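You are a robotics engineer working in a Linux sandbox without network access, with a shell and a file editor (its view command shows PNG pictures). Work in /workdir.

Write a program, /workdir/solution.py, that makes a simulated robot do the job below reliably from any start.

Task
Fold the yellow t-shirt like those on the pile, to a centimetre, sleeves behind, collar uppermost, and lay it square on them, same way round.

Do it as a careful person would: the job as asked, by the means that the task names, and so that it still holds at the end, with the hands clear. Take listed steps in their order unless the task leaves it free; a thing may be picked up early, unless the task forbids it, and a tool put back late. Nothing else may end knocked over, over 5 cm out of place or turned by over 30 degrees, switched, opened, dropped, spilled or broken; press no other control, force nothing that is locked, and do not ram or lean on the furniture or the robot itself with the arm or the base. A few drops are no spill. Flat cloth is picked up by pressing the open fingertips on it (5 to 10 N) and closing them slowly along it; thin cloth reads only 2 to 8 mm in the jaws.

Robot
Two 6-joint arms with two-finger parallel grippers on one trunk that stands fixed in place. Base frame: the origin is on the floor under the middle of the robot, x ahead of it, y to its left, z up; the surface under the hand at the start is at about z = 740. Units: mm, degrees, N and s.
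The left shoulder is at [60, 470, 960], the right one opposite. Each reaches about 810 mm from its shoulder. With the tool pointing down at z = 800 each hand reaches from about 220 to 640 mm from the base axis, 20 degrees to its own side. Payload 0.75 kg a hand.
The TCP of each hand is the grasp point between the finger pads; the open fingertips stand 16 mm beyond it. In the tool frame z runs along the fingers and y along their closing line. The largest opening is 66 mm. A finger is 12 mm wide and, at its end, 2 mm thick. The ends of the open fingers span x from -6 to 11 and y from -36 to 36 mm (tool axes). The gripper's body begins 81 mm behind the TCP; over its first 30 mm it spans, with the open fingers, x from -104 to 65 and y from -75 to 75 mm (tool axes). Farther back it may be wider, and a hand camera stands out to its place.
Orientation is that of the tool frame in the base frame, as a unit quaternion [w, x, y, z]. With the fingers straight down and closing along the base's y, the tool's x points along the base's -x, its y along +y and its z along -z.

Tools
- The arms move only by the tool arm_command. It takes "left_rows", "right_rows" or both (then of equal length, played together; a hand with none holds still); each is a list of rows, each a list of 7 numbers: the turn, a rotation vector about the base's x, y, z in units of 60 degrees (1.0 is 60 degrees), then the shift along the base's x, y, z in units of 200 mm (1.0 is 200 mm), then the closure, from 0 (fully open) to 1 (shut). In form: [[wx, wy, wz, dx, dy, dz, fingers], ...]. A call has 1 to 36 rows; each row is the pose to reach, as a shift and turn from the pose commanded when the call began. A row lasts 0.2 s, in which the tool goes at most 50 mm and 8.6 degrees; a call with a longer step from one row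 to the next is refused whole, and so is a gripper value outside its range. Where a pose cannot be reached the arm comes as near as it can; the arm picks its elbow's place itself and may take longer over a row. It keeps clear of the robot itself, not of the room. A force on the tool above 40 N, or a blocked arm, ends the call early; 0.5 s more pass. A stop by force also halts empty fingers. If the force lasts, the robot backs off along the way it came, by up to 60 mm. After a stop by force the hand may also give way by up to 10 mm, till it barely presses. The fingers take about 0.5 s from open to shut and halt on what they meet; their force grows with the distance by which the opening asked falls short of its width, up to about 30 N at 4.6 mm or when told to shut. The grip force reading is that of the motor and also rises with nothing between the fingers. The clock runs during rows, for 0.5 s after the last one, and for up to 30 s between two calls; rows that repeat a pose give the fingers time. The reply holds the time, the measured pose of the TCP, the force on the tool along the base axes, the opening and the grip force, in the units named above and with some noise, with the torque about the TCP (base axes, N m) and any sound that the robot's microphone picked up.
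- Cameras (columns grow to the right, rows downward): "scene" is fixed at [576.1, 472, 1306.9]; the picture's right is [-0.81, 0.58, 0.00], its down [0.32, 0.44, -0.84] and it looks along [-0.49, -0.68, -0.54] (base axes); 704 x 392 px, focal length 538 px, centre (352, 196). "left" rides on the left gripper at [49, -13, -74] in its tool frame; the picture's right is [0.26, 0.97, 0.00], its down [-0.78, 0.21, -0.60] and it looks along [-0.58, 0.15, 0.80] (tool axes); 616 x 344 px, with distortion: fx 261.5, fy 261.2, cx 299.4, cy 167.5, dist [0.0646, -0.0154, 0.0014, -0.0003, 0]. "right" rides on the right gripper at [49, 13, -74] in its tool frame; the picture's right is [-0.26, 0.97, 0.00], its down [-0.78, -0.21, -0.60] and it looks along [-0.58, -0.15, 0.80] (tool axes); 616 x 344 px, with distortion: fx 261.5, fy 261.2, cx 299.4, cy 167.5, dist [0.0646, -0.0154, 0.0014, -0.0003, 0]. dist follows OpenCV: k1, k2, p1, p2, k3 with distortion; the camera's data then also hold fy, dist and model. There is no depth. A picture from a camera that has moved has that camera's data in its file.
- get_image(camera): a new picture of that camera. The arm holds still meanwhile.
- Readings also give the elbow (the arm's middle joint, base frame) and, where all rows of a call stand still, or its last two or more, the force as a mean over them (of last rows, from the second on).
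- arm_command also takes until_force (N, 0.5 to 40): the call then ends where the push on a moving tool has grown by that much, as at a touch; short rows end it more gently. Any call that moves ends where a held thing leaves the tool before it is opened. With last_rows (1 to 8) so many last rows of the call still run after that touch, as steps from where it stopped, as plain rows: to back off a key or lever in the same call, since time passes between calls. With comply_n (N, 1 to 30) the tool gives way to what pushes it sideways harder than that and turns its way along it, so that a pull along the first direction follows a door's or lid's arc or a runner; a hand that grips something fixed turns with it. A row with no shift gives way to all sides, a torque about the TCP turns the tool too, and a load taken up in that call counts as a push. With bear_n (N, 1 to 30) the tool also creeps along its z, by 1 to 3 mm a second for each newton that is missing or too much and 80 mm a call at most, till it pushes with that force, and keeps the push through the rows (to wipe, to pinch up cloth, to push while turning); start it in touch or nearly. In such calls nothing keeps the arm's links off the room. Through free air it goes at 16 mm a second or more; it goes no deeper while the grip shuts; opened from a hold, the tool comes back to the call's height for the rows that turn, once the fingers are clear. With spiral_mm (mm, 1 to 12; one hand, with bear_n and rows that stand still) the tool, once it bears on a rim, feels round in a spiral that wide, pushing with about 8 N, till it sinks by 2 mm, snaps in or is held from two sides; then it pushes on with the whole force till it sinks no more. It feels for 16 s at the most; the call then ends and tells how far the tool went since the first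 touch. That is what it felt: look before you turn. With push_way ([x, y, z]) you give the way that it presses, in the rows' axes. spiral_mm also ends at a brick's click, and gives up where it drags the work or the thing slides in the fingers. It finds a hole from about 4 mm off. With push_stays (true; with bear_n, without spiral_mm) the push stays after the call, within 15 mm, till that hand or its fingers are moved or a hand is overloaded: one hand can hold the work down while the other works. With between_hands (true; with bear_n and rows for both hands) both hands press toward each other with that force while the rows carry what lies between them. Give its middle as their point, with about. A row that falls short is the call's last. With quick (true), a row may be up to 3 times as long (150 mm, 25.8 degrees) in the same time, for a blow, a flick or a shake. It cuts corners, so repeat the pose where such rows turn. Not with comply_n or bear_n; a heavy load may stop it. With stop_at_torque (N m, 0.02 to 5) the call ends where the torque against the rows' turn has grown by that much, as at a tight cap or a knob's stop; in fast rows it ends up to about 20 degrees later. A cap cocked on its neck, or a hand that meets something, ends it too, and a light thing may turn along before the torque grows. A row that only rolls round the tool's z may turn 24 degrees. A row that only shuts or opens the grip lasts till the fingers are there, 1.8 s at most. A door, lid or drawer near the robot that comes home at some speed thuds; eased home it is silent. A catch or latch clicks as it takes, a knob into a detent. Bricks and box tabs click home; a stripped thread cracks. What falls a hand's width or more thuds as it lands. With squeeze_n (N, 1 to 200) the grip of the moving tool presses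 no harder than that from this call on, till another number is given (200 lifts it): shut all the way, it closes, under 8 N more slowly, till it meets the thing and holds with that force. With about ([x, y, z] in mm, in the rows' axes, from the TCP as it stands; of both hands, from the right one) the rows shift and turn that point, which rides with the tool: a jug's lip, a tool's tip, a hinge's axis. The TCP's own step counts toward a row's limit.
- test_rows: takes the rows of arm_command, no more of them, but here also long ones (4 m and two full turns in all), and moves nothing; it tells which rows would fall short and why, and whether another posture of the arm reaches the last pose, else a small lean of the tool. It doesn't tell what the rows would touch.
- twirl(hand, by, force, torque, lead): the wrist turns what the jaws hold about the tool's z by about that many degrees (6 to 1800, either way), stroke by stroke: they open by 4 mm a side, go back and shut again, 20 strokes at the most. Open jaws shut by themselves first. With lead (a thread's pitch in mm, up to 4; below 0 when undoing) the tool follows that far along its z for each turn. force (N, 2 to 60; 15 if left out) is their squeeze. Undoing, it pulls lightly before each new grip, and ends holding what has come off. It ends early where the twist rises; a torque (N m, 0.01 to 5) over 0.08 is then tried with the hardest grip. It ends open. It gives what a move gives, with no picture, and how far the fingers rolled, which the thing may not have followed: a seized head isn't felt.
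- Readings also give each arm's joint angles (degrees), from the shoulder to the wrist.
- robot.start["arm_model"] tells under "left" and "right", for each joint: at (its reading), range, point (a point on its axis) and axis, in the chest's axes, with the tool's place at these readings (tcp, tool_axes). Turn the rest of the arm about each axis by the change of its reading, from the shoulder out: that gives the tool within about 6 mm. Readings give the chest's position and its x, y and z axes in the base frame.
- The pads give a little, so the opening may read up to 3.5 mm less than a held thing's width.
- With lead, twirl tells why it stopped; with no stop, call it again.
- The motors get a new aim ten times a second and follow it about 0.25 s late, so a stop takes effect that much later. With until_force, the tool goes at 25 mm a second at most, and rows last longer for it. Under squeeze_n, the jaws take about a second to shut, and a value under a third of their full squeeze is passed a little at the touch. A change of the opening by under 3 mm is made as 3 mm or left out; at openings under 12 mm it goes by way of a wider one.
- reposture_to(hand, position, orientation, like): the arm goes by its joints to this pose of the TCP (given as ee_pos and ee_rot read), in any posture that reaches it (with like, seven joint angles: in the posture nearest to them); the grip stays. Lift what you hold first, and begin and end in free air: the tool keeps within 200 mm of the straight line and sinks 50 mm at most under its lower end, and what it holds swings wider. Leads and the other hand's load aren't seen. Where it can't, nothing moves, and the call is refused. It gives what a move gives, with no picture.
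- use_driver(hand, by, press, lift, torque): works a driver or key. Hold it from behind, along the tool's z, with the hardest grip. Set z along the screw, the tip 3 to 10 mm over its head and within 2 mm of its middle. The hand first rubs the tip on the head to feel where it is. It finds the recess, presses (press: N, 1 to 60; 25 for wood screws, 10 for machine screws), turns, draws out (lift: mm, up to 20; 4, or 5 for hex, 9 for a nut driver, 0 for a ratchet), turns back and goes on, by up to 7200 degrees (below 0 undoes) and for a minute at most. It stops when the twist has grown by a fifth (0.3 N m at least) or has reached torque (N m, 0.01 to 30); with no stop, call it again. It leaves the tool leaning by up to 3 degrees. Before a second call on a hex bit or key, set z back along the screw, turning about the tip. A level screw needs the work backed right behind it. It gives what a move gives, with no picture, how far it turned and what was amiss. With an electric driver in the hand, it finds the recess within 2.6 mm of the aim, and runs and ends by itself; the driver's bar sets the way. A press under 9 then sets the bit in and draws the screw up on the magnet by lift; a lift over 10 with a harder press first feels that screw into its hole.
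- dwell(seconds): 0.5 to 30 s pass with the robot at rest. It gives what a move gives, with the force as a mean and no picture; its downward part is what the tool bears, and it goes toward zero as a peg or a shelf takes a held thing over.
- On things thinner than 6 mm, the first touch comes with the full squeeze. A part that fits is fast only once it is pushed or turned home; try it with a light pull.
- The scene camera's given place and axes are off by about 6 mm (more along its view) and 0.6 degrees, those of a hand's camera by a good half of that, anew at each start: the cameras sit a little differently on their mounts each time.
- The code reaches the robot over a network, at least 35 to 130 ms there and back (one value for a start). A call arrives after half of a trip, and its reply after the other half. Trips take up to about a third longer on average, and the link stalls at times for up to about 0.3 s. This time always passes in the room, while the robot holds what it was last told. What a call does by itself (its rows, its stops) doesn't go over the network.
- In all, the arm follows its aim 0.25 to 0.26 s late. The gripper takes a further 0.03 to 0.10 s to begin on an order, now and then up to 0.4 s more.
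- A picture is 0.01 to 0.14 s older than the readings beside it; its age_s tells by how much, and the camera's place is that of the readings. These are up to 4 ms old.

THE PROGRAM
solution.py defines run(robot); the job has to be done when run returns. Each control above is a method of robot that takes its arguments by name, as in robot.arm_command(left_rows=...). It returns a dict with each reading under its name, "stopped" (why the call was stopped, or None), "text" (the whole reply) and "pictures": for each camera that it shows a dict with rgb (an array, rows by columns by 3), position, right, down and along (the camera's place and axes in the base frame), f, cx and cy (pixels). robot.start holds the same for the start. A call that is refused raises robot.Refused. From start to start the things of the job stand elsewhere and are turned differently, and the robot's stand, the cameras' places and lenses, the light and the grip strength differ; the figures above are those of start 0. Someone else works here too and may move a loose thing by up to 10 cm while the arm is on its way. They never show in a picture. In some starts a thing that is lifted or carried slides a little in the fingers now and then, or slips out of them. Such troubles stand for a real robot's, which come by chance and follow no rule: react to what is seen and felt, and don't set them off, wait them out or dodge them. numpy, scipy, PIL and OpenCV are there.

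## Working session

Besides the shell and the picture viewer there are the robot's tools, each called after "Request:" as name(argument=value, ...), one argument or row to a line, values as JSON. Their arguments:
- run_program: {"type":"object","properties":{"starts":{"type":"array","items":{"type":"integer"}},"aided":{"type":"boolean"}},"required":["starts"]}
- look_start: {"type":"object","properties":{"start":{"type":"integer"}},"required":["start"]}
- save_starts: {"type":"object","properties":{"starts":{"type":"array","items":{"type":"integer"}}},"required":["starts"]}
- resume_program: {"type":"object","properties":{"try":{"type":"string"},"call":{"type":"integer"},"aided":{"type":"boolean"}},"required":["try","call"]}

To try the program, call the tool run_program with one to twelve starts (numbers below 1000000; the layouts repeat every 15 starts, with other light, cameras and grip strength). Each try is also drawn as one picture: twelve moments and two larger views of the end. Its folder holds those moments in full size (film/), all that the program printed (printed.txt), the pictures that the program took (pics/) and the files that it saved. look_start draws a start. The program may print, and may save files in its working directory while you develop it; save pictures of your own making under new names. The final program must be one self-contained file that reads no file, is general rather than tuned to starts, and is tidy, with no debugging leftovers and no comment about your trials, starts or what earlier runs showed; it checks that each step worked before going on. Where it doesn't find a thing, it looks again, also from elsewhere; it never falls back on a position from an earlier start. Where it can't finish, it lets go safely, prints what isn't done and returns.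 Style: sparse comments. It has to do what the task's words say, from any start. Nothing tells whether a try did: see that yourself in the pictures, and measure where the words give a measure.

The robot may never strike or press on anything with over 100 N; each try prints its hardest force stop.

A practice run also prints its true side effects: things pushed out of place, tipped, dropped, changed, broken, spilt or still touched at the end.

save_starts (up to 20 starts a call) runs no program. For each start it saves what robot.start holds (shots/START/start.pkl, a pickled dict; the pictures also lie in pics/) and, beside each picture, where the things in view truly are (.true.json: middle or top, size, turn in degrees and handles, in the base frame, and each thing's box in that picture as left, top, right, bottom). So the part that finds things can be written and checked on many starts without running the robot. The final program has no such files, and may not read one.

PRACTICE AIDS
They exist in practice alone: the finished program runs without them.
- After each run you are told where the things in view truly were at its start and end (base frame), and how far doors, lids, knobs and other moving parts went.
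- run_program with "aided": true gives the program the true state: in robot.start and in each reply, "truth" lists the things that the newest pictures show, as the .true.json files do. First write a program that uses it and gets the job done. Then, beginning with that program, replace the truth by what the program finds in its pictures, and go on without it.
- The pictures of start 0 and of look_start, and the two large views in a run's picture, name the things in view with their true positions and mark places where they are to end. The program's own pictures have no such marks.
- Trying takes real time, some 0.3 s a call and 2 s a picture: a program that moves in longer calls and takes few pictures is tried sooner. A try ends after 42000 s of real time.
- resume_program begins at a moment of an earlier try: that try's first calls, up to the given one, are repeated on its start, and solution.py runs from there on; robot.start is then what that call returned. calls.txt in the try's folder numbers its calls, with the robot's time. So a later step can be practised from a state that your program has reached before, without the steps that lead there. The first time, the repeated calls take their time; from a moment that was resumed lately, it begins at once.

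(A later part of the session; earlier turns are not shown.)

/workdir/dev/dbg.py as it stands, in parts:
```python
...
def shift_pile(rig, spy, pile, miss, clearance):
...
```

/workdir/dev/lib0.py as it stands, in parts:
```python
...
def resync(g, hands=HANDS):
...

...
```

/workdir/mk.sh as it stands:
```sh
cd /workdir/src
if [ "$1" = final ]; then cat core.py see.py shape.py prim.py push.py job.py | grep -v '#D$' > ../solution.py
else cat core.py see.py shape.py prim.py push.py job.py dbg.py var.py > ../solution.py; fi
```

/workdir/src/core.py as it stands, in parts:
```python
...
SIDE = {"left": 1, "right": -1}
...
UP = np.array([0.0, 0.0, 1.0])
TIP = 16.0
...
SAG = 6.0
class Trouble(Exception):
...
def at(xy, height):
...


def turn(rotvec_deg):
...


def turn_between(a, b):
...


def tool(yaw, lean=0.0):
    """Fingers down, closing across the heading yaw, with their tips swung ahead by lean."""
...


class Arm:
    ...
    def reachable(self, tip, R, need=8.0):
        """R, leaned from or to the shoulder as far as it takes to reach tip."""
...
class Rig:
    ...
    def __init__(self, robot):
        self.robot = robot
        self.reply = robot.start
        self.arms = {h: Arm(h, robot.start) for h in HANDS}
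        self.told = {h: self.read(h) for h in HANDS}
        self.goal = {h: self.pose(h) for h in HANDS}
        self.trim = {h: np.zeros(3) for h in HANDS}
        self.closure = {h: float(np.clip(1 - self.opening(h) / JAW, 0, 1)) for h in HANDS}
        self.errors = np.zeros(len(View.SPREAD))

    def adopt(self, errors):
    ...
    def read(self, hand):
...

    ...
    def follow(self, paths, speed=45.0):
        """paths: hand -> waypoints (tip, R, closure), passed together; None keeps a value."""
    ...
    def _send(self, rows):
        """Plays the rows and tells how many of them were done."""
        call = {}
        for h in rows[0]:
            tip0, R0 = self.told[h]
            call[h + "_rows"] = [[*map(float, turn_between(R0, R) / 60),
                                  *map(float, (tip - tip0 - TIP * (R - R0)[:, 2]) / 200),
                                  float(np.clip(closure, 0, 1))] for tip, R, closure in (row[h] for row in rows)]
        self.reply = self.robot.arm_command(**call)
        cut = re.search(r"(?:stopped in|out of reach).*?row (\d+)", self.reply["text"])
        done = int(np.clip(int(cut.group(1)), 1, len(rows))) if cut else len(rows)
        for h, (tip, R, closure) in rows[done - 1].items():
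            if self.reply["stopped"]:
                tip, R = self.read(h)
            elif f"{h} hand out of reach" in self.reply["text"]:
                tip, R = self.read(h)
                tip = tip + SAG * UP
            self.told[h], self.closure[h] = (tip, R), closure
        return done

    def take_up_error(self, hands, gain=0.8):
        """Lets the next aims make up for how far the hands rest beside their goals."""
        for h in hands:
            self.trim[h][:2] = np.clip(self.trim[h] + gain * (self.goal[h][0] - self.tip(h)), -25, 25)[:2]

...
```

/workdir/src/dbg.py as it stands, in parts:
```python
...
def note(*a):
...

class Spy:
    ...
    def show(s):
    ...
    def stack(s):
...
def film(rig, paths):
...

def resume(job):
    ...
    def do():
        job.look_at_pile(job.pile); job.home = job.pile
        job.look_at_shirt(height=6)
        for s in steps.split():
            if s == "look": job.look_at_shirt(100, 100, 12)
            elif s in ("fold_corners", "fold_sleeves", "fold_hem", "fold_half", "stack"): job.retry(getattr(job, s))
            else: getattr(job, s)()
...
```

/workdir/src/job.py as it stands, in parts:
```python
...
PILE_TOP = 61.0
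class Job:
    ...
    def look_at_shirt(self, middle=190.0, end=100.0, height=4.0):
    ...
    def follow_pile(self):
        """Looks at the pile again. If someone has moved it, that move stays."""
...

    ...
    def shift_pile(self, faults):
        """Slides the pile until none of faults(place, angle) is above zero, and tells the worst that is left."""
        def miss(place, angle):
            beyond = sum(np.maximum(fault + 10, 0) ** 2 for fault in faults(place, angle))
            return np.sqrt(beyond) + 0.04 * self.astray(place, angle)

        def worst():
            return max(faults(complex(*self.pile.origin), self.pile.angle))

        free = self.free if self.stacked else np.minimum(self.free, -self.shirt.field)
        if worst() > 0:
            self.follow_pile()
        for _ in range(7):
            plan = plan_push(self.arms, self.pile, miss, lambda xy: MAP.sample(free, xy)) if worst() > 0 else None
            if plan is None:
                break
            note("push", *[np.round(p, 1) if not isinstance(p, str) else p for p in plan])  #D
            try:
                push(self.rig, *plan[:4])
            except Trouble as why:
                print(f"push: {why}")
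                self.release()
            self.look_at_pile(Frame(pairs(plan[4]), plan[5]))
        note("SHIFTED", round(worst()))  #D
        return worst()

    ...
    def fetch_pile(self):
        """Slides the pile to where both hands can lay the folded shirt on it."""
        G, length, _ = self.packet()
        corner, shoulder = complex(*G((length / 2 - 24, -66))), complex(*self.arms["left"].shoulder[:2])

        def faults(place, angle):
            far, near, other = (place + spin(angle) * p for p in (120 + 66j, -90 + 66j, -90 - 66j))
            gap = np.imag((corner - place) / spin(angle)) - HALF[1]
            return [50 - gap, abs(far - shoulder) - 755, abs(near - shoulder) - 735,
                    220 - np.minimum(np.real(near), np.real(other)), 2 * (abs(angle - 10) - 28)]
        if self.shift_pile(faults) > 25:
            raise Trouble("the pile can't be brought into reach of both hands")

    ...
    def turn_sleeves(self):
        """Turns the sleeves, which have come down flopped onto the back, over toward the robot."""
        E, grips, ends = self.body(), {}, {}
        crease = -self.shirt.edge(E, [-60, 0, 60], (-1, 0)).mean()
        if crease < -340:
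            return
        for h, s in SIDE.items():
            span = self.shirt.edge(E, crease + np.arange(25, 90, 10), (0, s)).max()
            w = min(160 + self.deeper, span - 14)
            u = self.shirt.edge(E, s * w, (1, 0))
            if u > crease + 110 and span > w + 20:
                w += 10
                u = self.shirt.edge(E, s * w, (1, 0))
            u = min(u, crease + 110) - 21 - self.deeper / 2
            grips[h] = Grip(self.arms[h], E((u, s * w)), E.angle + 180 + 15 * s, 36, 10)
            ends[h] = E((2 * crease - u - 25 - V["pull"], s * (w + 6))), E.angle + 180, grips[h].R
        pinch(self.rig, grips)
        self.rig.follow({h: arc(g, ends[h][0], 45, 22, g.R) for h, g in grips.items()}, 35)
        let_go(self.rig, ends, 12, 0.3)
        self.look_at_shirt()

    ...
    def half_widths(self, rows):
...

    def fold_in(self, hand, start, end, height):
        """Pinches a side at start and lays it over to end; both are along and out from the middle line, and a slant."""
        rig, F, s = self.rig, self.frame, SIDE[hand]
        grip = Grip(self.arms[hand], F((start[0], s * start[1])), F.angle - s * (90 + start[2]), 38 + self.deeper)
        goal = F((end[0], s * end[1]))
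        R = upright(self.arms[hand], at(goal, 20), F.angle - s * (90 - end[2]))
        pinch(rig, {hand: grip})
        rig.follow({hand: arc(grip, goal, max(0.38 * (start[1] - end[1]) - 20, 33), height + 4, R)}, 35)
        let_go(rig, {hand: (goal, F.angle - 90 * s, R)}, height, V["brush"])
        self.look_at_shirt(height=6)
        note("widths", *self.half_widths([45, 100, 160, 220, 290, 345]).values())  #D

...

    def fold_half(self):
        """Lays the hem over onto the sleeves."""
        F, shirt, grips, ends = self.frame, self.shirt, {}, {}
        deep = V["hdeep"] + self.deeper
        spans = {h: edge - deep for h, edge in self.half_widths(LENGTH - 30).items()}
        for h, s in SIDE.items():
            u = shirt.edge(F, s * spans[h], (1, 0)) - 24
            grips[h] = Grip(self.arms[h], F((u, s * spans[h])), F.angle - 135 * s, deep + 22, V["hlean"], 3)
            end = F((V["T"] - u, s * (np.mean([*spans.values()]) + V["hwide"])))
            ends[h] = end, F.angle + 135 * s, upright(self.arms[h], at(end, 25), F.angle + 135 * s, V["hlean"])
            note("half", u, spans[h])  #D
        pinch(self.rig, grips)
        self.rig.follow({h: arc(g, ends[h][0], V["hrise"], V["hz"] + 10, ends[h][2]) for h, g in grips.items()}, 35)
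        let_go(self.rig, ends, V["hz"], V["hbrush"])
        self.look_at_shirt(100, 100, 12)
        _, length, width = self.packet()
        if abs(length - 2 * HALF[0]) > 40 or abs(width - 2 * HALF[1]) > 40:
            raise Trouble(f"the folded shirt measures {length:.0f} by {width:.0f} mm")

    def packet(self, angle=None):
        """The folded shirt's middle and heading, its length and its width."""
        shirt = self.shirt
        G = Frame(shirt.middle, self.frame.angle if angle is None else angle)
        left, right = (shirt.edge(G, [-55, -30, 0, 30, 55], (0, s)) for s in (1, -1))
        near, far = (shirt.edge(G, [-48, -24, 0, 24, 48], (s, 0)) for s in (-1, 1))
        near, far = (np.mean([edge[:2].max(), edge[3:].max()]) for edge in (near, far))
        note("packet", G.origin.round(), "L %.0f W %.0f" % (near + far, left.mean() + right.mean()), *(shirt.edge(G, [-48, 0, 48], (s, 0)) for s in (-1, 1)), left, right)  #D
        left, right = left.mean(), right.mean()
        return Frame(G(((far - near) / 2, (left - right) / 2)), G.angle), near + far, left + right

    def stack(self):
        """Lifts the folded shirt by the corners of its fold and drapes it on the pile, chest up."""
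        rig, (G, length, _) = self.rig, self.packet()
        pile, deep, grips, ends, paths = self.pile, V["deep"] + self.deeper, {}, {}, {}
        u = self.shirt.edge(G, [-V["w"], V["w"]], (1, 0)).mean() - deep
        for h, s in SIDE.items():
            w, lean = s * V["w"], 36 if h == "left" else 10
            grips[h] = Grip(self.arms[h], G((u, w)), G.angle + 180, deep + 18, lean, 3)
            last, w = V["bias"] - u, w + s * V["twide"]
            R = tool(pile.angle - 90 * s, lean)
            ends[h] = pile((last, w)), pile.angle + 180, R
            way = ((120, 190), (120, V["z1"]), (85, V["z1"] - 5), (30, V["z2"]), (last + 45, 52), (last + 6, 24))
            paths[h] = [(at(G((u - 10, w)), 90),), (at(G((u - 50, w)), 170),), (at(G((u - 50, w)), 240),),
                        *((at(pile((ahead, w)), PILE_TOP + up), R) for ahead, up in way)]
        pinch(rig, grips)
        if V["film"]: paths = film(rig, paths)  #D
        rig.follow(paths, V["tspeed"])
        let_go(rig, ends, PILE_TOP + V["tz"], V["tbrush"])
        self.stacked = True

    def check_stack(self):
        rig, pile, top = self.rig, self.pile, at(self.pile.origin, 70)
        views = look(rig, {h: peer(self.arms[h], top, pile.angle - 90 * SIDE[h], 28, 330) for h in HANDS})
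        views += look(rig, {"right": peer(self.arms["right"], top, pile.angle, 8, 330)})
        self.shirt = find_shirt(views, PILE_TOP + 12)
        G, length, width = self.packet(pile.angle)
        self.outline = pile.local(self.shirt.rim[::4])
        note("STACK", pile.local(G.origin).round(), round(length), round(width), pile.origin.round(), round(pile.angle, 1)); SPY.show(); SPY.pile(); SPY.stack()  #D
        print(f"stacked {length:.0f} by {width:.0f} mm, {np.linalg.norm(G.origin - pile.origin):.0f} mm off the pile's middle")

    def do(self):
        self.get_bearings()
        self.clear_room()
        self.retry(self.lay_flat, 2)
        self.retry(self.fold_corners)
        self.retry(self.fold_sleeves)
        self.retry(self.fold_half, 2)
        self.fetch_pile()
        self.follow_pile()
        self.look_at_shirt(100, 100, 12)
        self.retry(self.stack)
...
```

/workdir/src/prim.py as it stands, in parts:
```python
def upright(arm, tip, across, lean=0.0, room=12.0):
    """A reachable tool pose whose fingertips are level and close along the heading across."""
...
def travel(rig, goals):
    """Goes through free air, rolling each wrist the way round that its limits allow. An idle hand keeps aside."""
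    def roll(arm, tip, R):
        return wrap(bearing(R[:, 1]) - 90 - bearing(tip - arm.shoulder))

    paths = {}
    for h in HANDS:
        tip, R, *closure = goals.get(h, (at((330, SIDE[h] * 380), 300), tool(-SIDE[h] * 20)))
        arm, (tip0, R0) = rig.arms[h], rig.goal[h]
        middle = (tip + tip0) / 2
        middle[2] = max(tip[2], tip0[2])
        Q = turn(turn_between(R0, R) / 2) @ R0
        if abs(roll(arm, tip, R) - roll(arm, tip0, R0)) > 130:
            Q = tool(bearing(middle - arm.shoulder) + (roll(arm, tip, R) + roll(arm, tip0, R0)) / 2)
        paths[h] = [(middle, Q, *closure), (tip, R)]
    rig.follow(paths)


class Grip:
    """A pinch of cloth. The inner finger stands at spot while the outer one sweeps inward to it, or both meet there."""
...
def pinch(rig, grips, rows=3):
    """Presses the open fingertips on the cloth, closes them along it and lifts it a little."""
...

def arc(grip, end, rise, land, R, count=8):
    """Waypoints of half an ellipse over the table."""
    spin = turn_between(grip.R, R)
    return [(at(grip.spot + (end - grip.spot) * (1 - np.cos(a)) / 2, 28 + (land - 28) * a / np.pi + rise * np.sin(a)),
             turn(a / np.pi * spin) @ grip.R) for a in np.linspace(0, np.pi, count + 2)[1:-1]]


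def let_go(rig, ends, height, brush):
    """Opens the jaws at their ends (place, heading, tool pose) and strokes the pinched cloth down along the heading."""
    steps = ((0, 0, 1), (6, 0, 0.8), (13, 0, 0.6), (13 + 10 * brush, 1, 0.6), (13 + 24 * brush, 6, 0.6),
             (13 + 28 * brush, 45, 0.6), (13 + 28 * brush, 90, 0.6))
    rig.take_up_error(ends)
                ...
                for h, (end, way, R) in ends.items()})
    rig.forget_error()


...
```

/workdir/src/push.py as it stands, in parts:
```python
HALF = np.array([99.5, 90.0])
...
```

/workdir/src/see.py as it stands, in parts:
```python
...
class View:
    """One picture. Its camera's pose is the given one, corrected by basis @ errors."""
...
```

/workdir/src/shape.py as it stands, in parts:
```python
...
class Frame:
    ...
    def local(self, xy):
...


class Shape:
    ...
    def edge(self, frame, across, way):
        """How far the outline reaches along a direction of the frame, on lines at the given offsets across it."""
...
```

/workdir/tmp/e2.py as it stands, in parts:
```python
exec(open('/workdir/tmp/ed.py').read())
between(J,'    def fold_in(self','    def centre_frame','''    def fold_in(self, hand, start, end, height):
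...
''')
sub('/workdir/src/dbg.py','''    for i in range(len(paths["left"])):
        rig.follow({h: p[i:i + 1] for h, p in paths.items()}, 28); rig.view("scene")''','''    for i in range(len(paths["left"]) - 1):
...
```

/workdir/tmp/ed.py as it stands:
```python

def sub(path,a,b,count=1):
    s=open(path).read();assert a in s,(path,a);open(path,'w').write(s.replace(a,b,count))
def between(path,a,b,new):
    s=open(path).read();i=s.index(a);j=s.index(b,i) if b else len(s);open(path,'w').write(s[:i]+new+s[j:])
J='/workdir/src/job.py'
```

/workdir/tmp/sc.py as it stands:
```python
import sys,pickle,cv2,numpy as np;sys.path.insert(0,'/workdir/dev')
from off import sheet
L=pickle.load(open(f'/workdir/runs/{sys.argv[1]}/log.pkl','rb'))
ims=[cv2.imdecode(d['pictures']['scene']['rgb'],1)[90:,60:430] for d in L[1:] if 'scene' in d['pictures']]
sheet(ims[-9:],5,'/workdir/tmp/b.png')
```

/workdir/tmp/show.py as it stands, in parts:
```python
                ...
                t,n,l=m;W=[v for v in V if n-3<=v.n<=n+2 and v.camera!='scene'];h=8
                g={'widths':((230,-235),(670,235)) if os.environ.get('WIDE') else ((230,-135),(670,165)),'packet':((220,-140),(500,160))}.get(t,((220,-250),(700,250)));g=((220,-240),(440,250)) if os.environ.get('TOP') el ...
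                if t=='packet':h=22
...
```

```bash
cd /workdir && cp -r src old/src025 && cat > tmp/e3.py <<'EOF'
exec(open('/workdir/tmp/ed.py').read())
C='/workdir/src/core.py'
sub(C,'''        self.errors = np.zeros(len(View.SPREAD))
''','''        self.errors, self.unsure = np.zeros(len(View.SPREAD)), set()
''')
sub(C,'''                tip = tip + SAG * UP
''','''                tip = tip + SAG * UP
                self.unsure.add(h)
''')
sub(C,'''    def take_up_error(''','''    def resync(self):
        """After a row fell short the commanded pose isn't known; this sets it anew. For free air only."""
        for h in sorted(self.unsure):
            tip, R = self.told[h]
            try:
                self.reply = self.robot.reposture_to(
                    hand=h, position=(tip - TIP * R[:, 2]).tolist(), like=list(self.reply[h + "_joint angles"]),
                    orientation=np.roll(Rotation.from_matrix(R).as_quat(), 1).tolist())
                self.unsure.remove(h)
                note("resync", h, (self.read(h)[0] - tip).round(), self.reply["text"][:80].replace("\\n", " "))  #D
            except self.robot.Refused as why:
                print(f"resync: {why}")

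    def take_up_error(''')
sub('/workdir/src/prim.py','''        paths[h] = [(middle, Q, *closure), (tip, R)]
    rig.follow(paths)
''','''        paths[h] = [(middle, Q, *closure), (tip, R)]
    rig.follow(paths)
    rig.resync()
''')
between(J,'    def fold_half(self)','    def packet(self','''    def fold_half(self):
        """Draws the shirt taut by its shoulders and lays them over onto the hem."""
        rig, F, shirt, grips, ends, paths = self.rig, self.frame, self.shirt, {}, {}, {}
        deep = 22 + self.deeper
        spans = {h: edge - deep for h, edge in self.half_widths(60).items()}
        w = np.mean([*spans.values()]) + V["hwide"]
        rows = {h: 24 - shirt.edge(F, s * spans[h], (-1, 0)) for h, s in SIDE.items()}
        pull = np.clip(F((V["T"] - min(rows.values()), 0))[0] - V["xend"], 10, F((min(rows.values()), 0))[0] - 238)
        note("half", rows, spans, pull)  #D
        for h, s in SIDE.items():
            arm, u = self.arms[h], rows[h]
            grips[h] = Grip(arm, F((u, s * spans[h])), F.angle - 45 * s, deep + 22, 10, 3)
            back, end = F((u - pull, s * spans[h])), F((V["T"] - u - pull, s * w))
            ends[h] = end, F.angle + 45 * s, upright(arm, at(end, V["hz"]), F.angle + 45 * s, 20)
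            paths[h] = [(at(back, 28),), *arc(back, grips[h].R, end, ends[h][2], V["hrise"], V["hz"] + 10)]
        pinch(rig, grips)
        rig.follow(paths, 35)
        let_go(rig, ends, V["hz"], V["hbrush"])
        self.look_at_packet()
        _, length, width = self.packet()
        if abs(length - 2 * HALF[0]) > 40 or abs(width - 2 * HALF[1]) > 40:
            raise Trouble(f"the folded shirt measures {length:.0f} by {width:.0f} mm")

    def look_at_packet(self):
        self.look_at_shirt(280, 260, 12)

''')
between(J,'    def stack(self)','    def check_stack','''    def stack(self):
        return self.stack_side() if V["side"] else self.stack_drag()

    def stack_drag(self):
        """Draws the folded shirt by the corners of its fold onto the pile."""
        rig, (G, length, _) = self.rig, self.packet()
        pile, deep, grips, ends, paths = self.pile, V["deep"] + self.deeper, {}, {}, {}
        u = deep - self.shirt.edge(G, [-V["w"], V["w"]], (-1, 0)).mean()
        for h, s in SIDE.items():
            w, lean = s * V["w"], 30 if h == "left" else 10
            grips[h] = Grip(self.arms[h], G((u, w)), G.angle, deep + 18, lean, 3)
            last, w = V["bias"] + u, w + s * V["twide"]
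            R = tool(pile.angle - 90 * s, lean)
            ends[h] = pile((last, w)), pile.angle + 180, R
            way = ((120, V["high"] - PILE_TOP), (60, V["z1"]), (0, V["z2"]), (last + 25, 55), (last + 4, 24))
            paths[h] = [(at(G((u + 10, w)), 70),), (at(G((u + 40, w)), V["high"]),),
                        *((at(pile((ahead, w)), PILE_TOP + up), R) for ahead, up in way)]
        pinch(rig, grips)
        if V["film"]: paths = film(rig, paths)  #D
        rig.follow(paths, V["tspeed"])
        let_go(rig, ends, PILE_TOP + V["tz"], V["tbrush"])
        self.stacked = True

    def stack_side(self):
        """Lifts the folded shirt by its sides, where the jaws hold every layer, and lays it on the pile fold first."""
        rig, pile, (G, length, _) = self.rig, self.pile, self.packet()
        u, deep, grips, ends, paths = length / 2 - V["gu"] - self.deeper, V["gdeep"] + self.deeper, {}, {}, {}
        hang, last, first = length / 2 + u, V["bias"] + u, V["down"]
        for h, s in SIDE.items():
            arm, w = self.arms[h], s * (self.shirt.edge(G, u + np.arange(-10, 11, 5), (0, s)).mean() - deep)
            grips[h] = Grip(arm, G((u, w)), G.angle - 90 * s, deep + 18, 10, V["dip"])
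            w += s * V["twide"]
            R = turn([0, 0, pile.angle - G.angle]) @ grips[h].R
            R = arm.reachable(at(pile((last, w)), PILE_TOP), turn(np.append(-pile.axes[1], 0) * V["pitch"]) @ R, 16)
            ends[h] = pile((last, w)), pile.angle + 90 * s, R
            paths[h] = [(at(G((u - 10, w)), 80),), (at(G((u - 60, w)), hang),), (at(G((u - 80, w)), PILE_TOP + hang + 25),),
                        (at(pile((first, w)), PILE_TOP + hang + 25), R)]
            paths[h] += [(at(pile((first + share * (last - first), w)), PILE_TOP + up * hang),)
                         for share, up in ((0, 0.98), (0.3, 0.78), (0.65, 0.52), (0.88, 0.3), (0.97, 0.2))]
        note("grips", [G.local(g.spot).round() for g in grips.values()])  #D
        pinch(rig, grips)
        if V["film"]: paths = film(rig, paths)  #D
        rig.follow(paths, V["tspeed"])
        let_go(rig, ends, PILE_TOP + V["tz"], V["sbrush"])
        self.stacked = True

''')
between(J,'        corner, shoulder = complex','        if self.shift_pile(faults) > 25','''        corner, shoulder = complex(*G((0, -66))), complex(*self.arms["left"].shoulder[:2])

        def faults(place, angle):
            far, near, other = (place + spin(angle) * p for p in (120 + 66j, -90 + 66j, -90 - 66j))
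            gap = np.imag((corner - place) / spin(angle)) - HALF[1]
            return [50 - gap, abs(far - shoulder) - 755, abs(near - shoulder) - 735,
                    220 - np.minimum(np.real(near), np.real(other)), 2 * (abs(angle - 10) - 28)]
''')
sub(J,'''        self.follow_pile()
        self.look_at_shirt(100, 100, 12)''','''        self.follow_pile()
        self.look_at_packet()''')
sub('/workdir/src/dbg.py','job.look_at_shirt(100, 100, 12)','job.look_at_packet()')
between('/workdir/src/prim.py','def arc(','def let_go','''def arc(start, R0, end, R, rise, land, count=8):
    """Waypoints of half an ellipse over the table."""
    spin = turn_between(R0, R)
    return [(at(start + (end - start) * (1 - np.cos(a)) / 2, 28 + (land - 28) * a / np.pi + rise * np.sin(a)),
             turn(a / np.pi * spin) @ R0) for a in np.linspace(0, np.pi, count + 2)[1:-1]]


''')
sub(J,'arc(g, ends[h][0], 45, 22, g.R)','arc(g.spot, g.R, ends[h][0], g.R, 45, 22)')
sub(J,'arc(grip, goal, max(0.38 * (start[1] - end[1]) - 20, 33), height + 4, R)','arc(grip.spot, grip.R, goal, R, max(0.38 * (start[1] - end[1]) - 20, 33), height + 4)')
EOF
python tmp/e3.py; cat > src/var.py <<'EOF'

V = dict(resume=None, film=0, dwide=4, pull=10, pz=12, brush=0.6, sz=18, send=112, half=83, sw=-8, salong=40, sdeep=20,
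         cu=32, cdu=-22, cend=50,
         T=438, xend=610, hwide=0, hrise=90, hz=22, hbrush=0.6,
         side=1, deep=24, w=66, bias=0, twide=3, high=105, z1=75, z2=75, tz=16, tbrush=0.3, tspeed=28,
         gu=64, gdeep=20, dip=15, down=-105, pitch=0, sbrush=0.5)
VARIANTS = {
    88: dict(resume=("019_start88", "fold_half fetch_pile look stack check_stack"), film=1, frame=((271, -28), 5.6), pile=((414, -397), -23)),
}
EOF
sed -i "s/'packet':((220,-140),(500,160))/'packet':((400,-140),(680,160))/" tmp/show.py
sh mk.sh; sed -n 120,128p runs/022_start88/calls.txt | cut -c1-100; cat tmp/dry.py | head -70
```

```text
120 221.2 s arm_command
121 225.0 s arm_command
122 225.1 s get_image
123 225.2 s get_image
124 228.3 s arm_command
125 228.3 s get_image
126 228.4 s get_image
127 232.0 s arm_command
128 233.4 s arm_command
import sys,os,pickle,inspect,numpy as np;sys.path[:0]=['/workdir','/workdir/dev']
P=pickle.load(open('/workdir/tmp/piles.pkl','rb'))
import solution as S
from mock import Mock
os.chdir('/workdir/tmp')
CENTRES={0:(336,7),1:(391,152),2:(317,79),3:(419,7),4:(433,-40),5:(381,-4),6:(433,173),7:(352,-69),8:(403,-7),9:(350,28),10:(425,-96),11:(390,34),12:(314,-13),13:(367,-86),14:(343,-44)}
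BASKETS={0:(565,305),1:(625,430),2:(560,440),3:(550,290),4:(610,250),5:(555,320),6:(645,440),7:(570,270),8:(550,320),9:(575,385),10:(575,190),11:(610,250),12:(550,310),13:(585,270),14:(600,255)}
EDGE={1:225,5:215,6:262,10:240};END={1:-510,2:-490,6:-520,9:-540}
S.calibrate=lambda v,e:(e,100)
sym=lambda h:np.vstack([np.array(h,float),np.array(h,float)[::-1]*[1,-1]])
heap=np.array([(8,112),(-68,80),(-62,55),(-125,-30),(-20,-100),(0,-118),(40,-98),(78,-80),(52,60)],float)
flat=sym([(12,0),(0,47),(40,115),(95,222),(165,187),(162,144),(385,144),(385,0)]);strip=sym([(12,0),(0,47),(25,88),(385,88),(385,0)])
flare=sym([(12,0),(0,47),(25,88),(220,90),(370,144),(385,0)]);flop=sym([(135,0),(130,210),(160,220),(200,144),(385,144),(385,0)]);unflop=sym([(95,0),(80,210),(165,187),(162,144),(385,144),(385,0)])
folded=sym([(90,0),(94,47),(79,73),(62,86),(-70,80),(-89,69),(-95,0)])
W={};cut=flat.copy();cut[6:10:3,1]*=0.55
def carve(views,h,c):
    if c=='yellow':return np.float32(S.MAP.draw(W['pile'](folded) if W['shirt'] is None else W['shirt']))
    if c=='blue':return np.float32(S.MAP.draw(W['pile'](folded)))
    x,y=np.moveaxis(S.MAP.xy,-1,0);b=BASKETS[W['lay']]
    if c=='tinted':return np.float32((x>b[0])&(y>b[1])|(x<EDGE.get(W['lay'],195))|(y<END.get(W['lay'],-600)))
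    return np.zeros(S.MAP.shape,np.float32)
S.carve=carve
pinch0,push0,travel0=S.pinch,S.push,S.travel
def pinch(rig,grips,*a):
    pinch0(rig,grips,*a);st=inspect.stack();names=[f.function for f in st];job=st[1].frame.f_locals['self'];F=job.place
    if 'spread' in names:W['shirt']=F(flop-[80,0])
    elif 'draw_out' in names:W['shirt']=F(flop+[20,0])
    elif 'turn_sleeves' in names:W['shirt']=F(unflop)
    elif 'fold_corners' in names:W['shirt']=F(np.vstack([cut[:8],flat[8:]]) if 'left' in grips else cut)
    elif 'fold_sleeves' in names:W['shirt']=F(np.vstack([strip[:5],cut[8:]]) if 'left' in grips else strip)
    elif 'fold_hem' in names:W['shirt']=F(np.vstack([strip[:5],flare[6:]]) if 'left' in grips else strip)
    elif 'fold_half' in names:W['shirt']=F(folded[::-1]*[-1.06,1]+[100,0])
    elif 'stack' in names:W['shirt']=None
def travel(rig,g):
    st=inspect.stack()
    if st[1].function=='comb':W['shirt']=st[1].frame.f_locals['self'].place(flat)
    travel0(rig,g)
def push(rig,h,a,b,f):
    push0(rig,h,a,b,f);p=complex(*W['pile'].origin);t=W['pile'].angle;side=round((f-t)/90)*90;half=90 if side%180 else 99.5
    for u in np.linspace(0,1,40):
        l=(a+u*(b-a)-p)/S.spin(t+side);pen=max(l.real+half,0);o=l.imag+3;ah=pen/(1+(o/60)**2);p+=ah*S.spin(t+side);t-=np.degrees(o*ah/60**2)
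    W['pile']=S.Frame((p.real,p.imag),t);print(' %s:%s(%d,%d,%d)'%(inspect.stack()[2].function[:5],h[0],p.real,p.imag,t),end='')
S.pinch,S.push,S.travel=pinch,push,travel
for k in map(int,sys.argv[1:]):
    print('==',k,P[k%15]);open('notes.txt','w');lay=W['lay']=k%15;S.which=lambda:k
    W['pile']=S.Frame(P[lay][:2],P[lay][2]);W['shirt']=S.Frame(CENTRES[lay],20)(heap+[15,0])
    m=Mock(lay,S);S.VARIANTS.clear();S.run(m);print(' t=%d'%m.st['t'])
```

Request:
resume_program(
  try="022_start88",
  call=126,
  aided=true,
)

```text
start 88: the program ran to its end; ended at 346 s after 75 calls; force stops 0; side effects: tee pile was pushed out of place; picture: runs/026_start88/film.png
truly, at the start (base frame, mm): small yellow t-shirt middle [367.0, -86.0, 763.0], its own corners (two of the hem, then the upper outer ends) [[276.0, -89.0, 742.0], [335.0, -160.0, 755.0], [406.0, -183.0, 751.0], [352.0, 20.0, 741.0]], the middle of its top edge [467.0, -139.0, 754.0], 24% lying open; folded small t-shirt middle [457.0, -324.0, 791.0], turned -121.0 degrees; folded small t-shirt middle [455.0, -320.0, 770.0], turned -120.0 degrees; folded small t-shirt middle [446.0, -320.0, 750.0], turned -123.0 degrees
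truly, at the end (base frame, mm): small yellow t-shirt middle [291.0, -238.0, 815.0], its own corners (two of the hem, then the upper outer ends) [[319.0, -216.0, 802.0], [334.0, -296.0, 805.0], [252.0, -272.0, 805.0], [270.0, -142.0, 763.0]], the middle of its top edge [392.0, -215.0, 803.0], 31% lying open; folded small t-shirt middle [320.0, -225.0, 791.0], turned -86.0 degrees; folded small t-shirt middle [323.0, -220.0, 770.0], turned -84.0 degrees; folded small t-shirt middle [323.0, -225.0, 750.0], turned -87.0 degrees
stacked 217 by 195 mm, 31 mm off the pile's middle
```

```bash
cd /workdir; python tmp/sc.py 026_start88 && python tmp/show.py 2 0.7 packet0,STACK 026_start88; grep -v '^\[' runs/026_start88/notes.txt | grep -vE '   pile|truth' | cut -c1-200 | tail -22; python - <<'EOF'
import cv2,numpy as np
a=cv2.imread('/workdir/tmp/a.png');b=cv2.imread('/workdir/tmp/b.png')
a=cv2.resize(a,(int(a.shape[1]*302/a.shape[0]),302));b=np.vstack([b,np.pad(a,((0,0),(0,b.shape[1]-a.shape[1]),(0,0)))]);cv2.imwrite('/workdir/tmp/b.png',b)
EOF
```

```text
{'resume': ('019_start88', 'fold_half fetch_pile look stack check_stack'), 'film': 1, 'frame': ((271, -28), 5.6), 'pile': ((414, -397), -23)}
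pile seen [ 414. -396.] -23 1.1 1.0
half {'left': np.float64(40.5), 'right': np.float64(33.5)} {'left': np.float64(57.5), 'right': np.float64(67.0)} 63.569483292650716
packet [525.  -3.] L 187 W 194 [91.  92.5 89.5] [96.  92.  92.5] [97.5 99.  96.  98.5 99. ] [97.  97.5 98.5 95.  92.5]
packet [525.  -3.] L 187 W 194 [91.  92.5 89.5] [96.  92.  92.5] [97.5 99.  96.  98.5 99. ] [97.  97.5 98.5 95.  92.5]
pile seen [ 413. -396.] -24 1.1 1.0
push right (404.7-490.3j) (390.6-366.1j) 65.2 (447.6-294.2j) -26.0
pile seen [ 450. -298.] -28 1.1 1.0
push right (537.8-344.8j) (459.3-282.8j) 155.1 (363.3-254.7j) -21.5
pile seen [ 358. -245.] -23 1.1 1.0
push right (467.1-243.5j) (422.4-183.3j) 168.6 (322.2-237.1j) 0.6
pile seen [ 316. -233.] 3 1.2 1.0
SHIFTED -3
packet [525.  -3.] L 188 W 193 [91.  92.5 90. ] [100.5  92.   92.5] [98.5 99.  96.  98.5 96.5] [97.  95.5 96.5 95.5 92.5]
grips [array([30., 78.]), array([ 30., -76.])]
packet [ 302. -234.] L 217 W 195 [ 75.5  99.  164. ] [96.  82.5 87. ] [ 83.   92.   99.  105.5 102.5] [ 96.   97.  102.5 102.5  95.5]
STACK [-31.  -2.] 217 195 [ 316. -233.] 3.0
TRUE slab z 791 corners [[62, -87], [50, 104], [-119, 53], [-90, -97]] own [[0, 9], [9, -72], [-71, -42], [-44, 86]] neck [73, 5] top 850
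```

View /workdir/tmp/b.png

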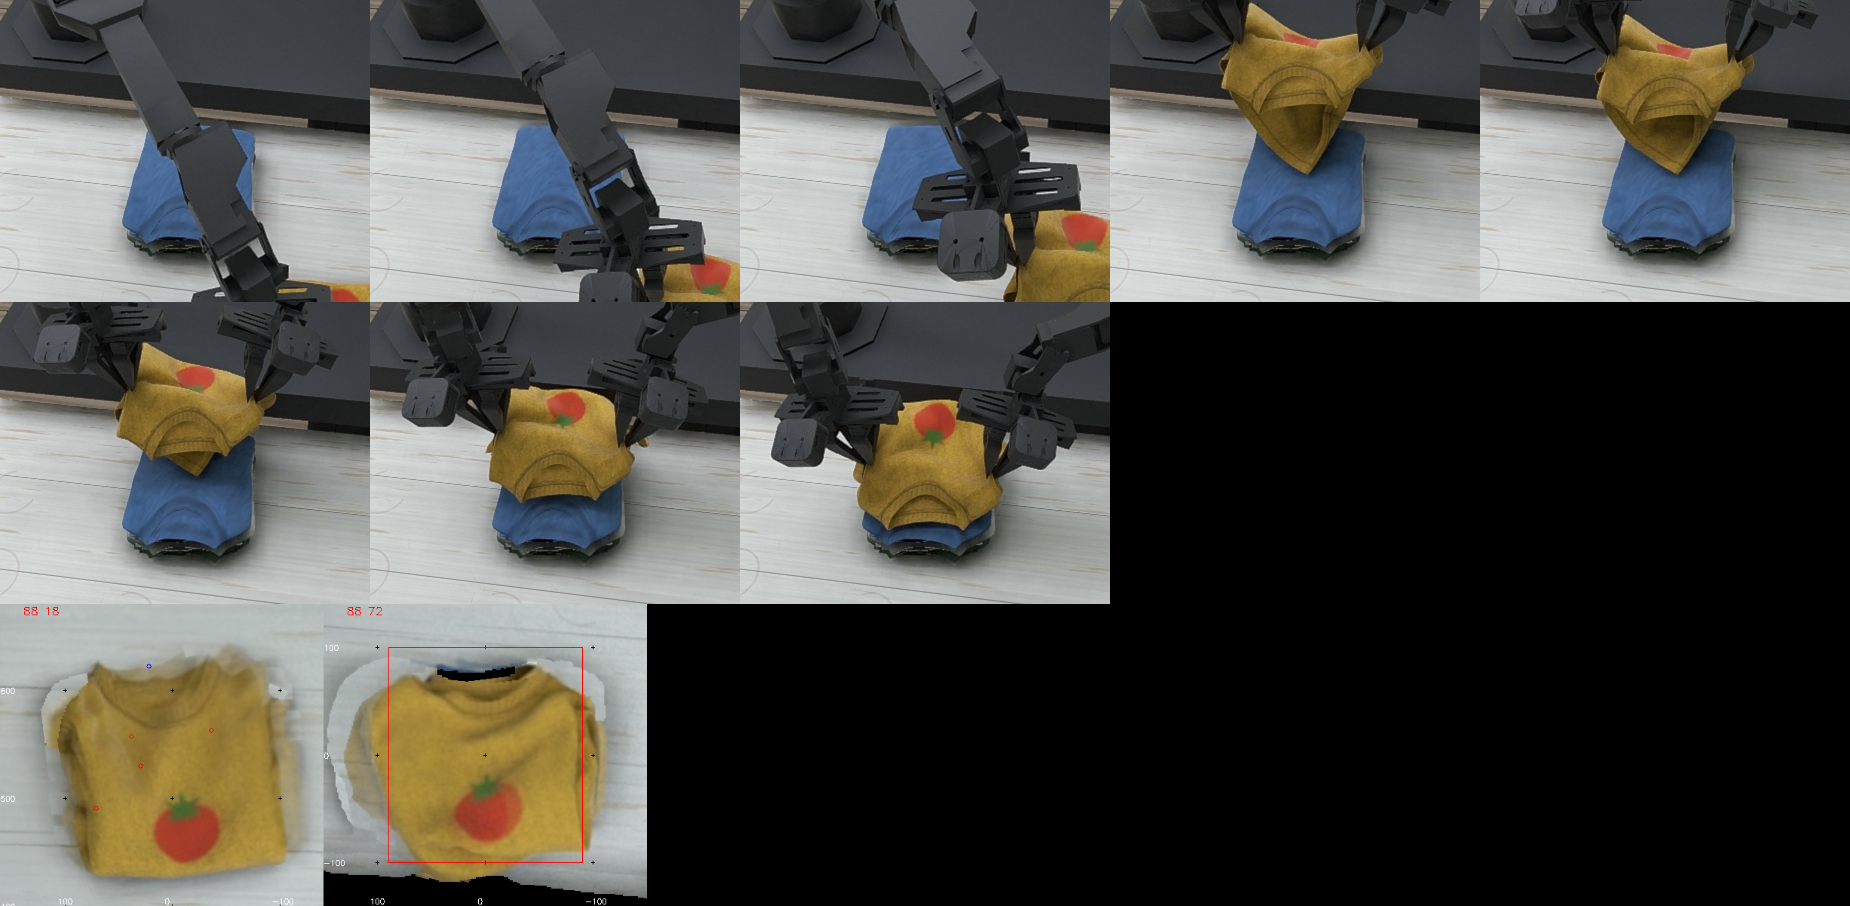

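```bash
cd /workdir && cat > tmp/v.sh <<'EOF'
cd /workdir; python tmp/sc.py $1 && python tmp/show.py 2 0.7 packet0,STACK $1; grep -E '^(packet|STACK|TRUE|resync|   STOP|   !!|   pile)' runs/$1/notes.txt | cut -c1-170 | tail -${2:-6}; python - <<'EOP'
import cv2,numpy as np
a=cv2.imread('/workdir/tmp/a.png');b=cv2.imread('/workdir/tmp/b.png')
a=cv2.resize(a,(740,int(a.shape[0]*740/a.shape[1])))[:302];b[302:302+a.shape[0],-740:]=a;cv2.imwrite('/workdir/tmp/b.png',b)
EOP
EOF
sed -i 's/ims\[-9:\]/ims[-8:]/' tmp/sc.py
python - <<'EOF'
exec(open('/workdir/tmp/ed.py').read())
between('/workdir/src/var.py','    88:','','''    88: dict(resume=("019_start88", "look stack check_stack"), film=1, frame=((271, -28), 5.6), pile=((316, -233), 3), side=0),
}
''')
EOF
sh mk.sh; grep -n SHIFTED -B4 runs/026_start88/notes.txt | cut -c1-60; sed -n '170,176p' runs/026_start88/calls.txt
```

```text
43-[38] t=301.9 r=4 rows=4 | r [ 450 -174  859] F[ 1  2 -5] 
44-[39] t=305.7 r=9 rows=16 | l [ 321  390 1040] F[2 0 0] o6
45-pile seen [ 316. -233.] 3 1.2 1.0
46-   pile [(320, -225, 4), (323, -220, 6), (323, -225, 3)]
47:SHIFTED -3
170 311.9 s arm_command
171 312.0 s get_image
172 312.1 s get_image
173 316.2 s arm_command
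174 317.4 s arm_command
175 318.8 s arm_command
176 320.8 s arm_command
```

```bash
cd /workdir; ls; wc -l src/*.py; cat src/var.py; cat mk.sh
```

```text
dev
mk.sh
old
pics
runs
shots
solution.py
src
start0
tmp
  236 src/core.py
   75 src/dbg.py
  467 src/job.py
  107 src/prim.py
  101 src/push.py
  146 src/see.py
  146 src/shape.py
    9 src/var.py
 1287 total

V = dict(resume=None, film=0, dwide=4, pull=10, pz=12, brush=0.6, sz=18, send=112, half=83, sw=-8, salong=40, sdeep=20,
         cu=32, cdu=-22, cend=50,
         T=438, xend=610, hwide=0, hrise=90, hz=22, hbrush=0.6,
         side=1, deep=24, w=66, bias=0, twide=3, high=105, z1=75, z2=75, tz=16, tbrush=0.3, tspeed=28,
         gu=64, gdeep=20, dip=15, down=-105, pitch=0, sbrush=0.5)
VARIANTS = {
    88: dict(resume=("019_start88", "look stack check_stack"), film=1, frame=((271, -28), 5.6), pile=((316, -233), 3), side=0),
}
cd /workdir/src
if [ "$1" = final ]; then cat core.py see.py shape.py prim.py push.py job.py | grep -v '#D$' > ../solution.py
else cat core.py see.py shape.py prim.py push.py job.py dbg.py var.py > ../solution.py; fi
```

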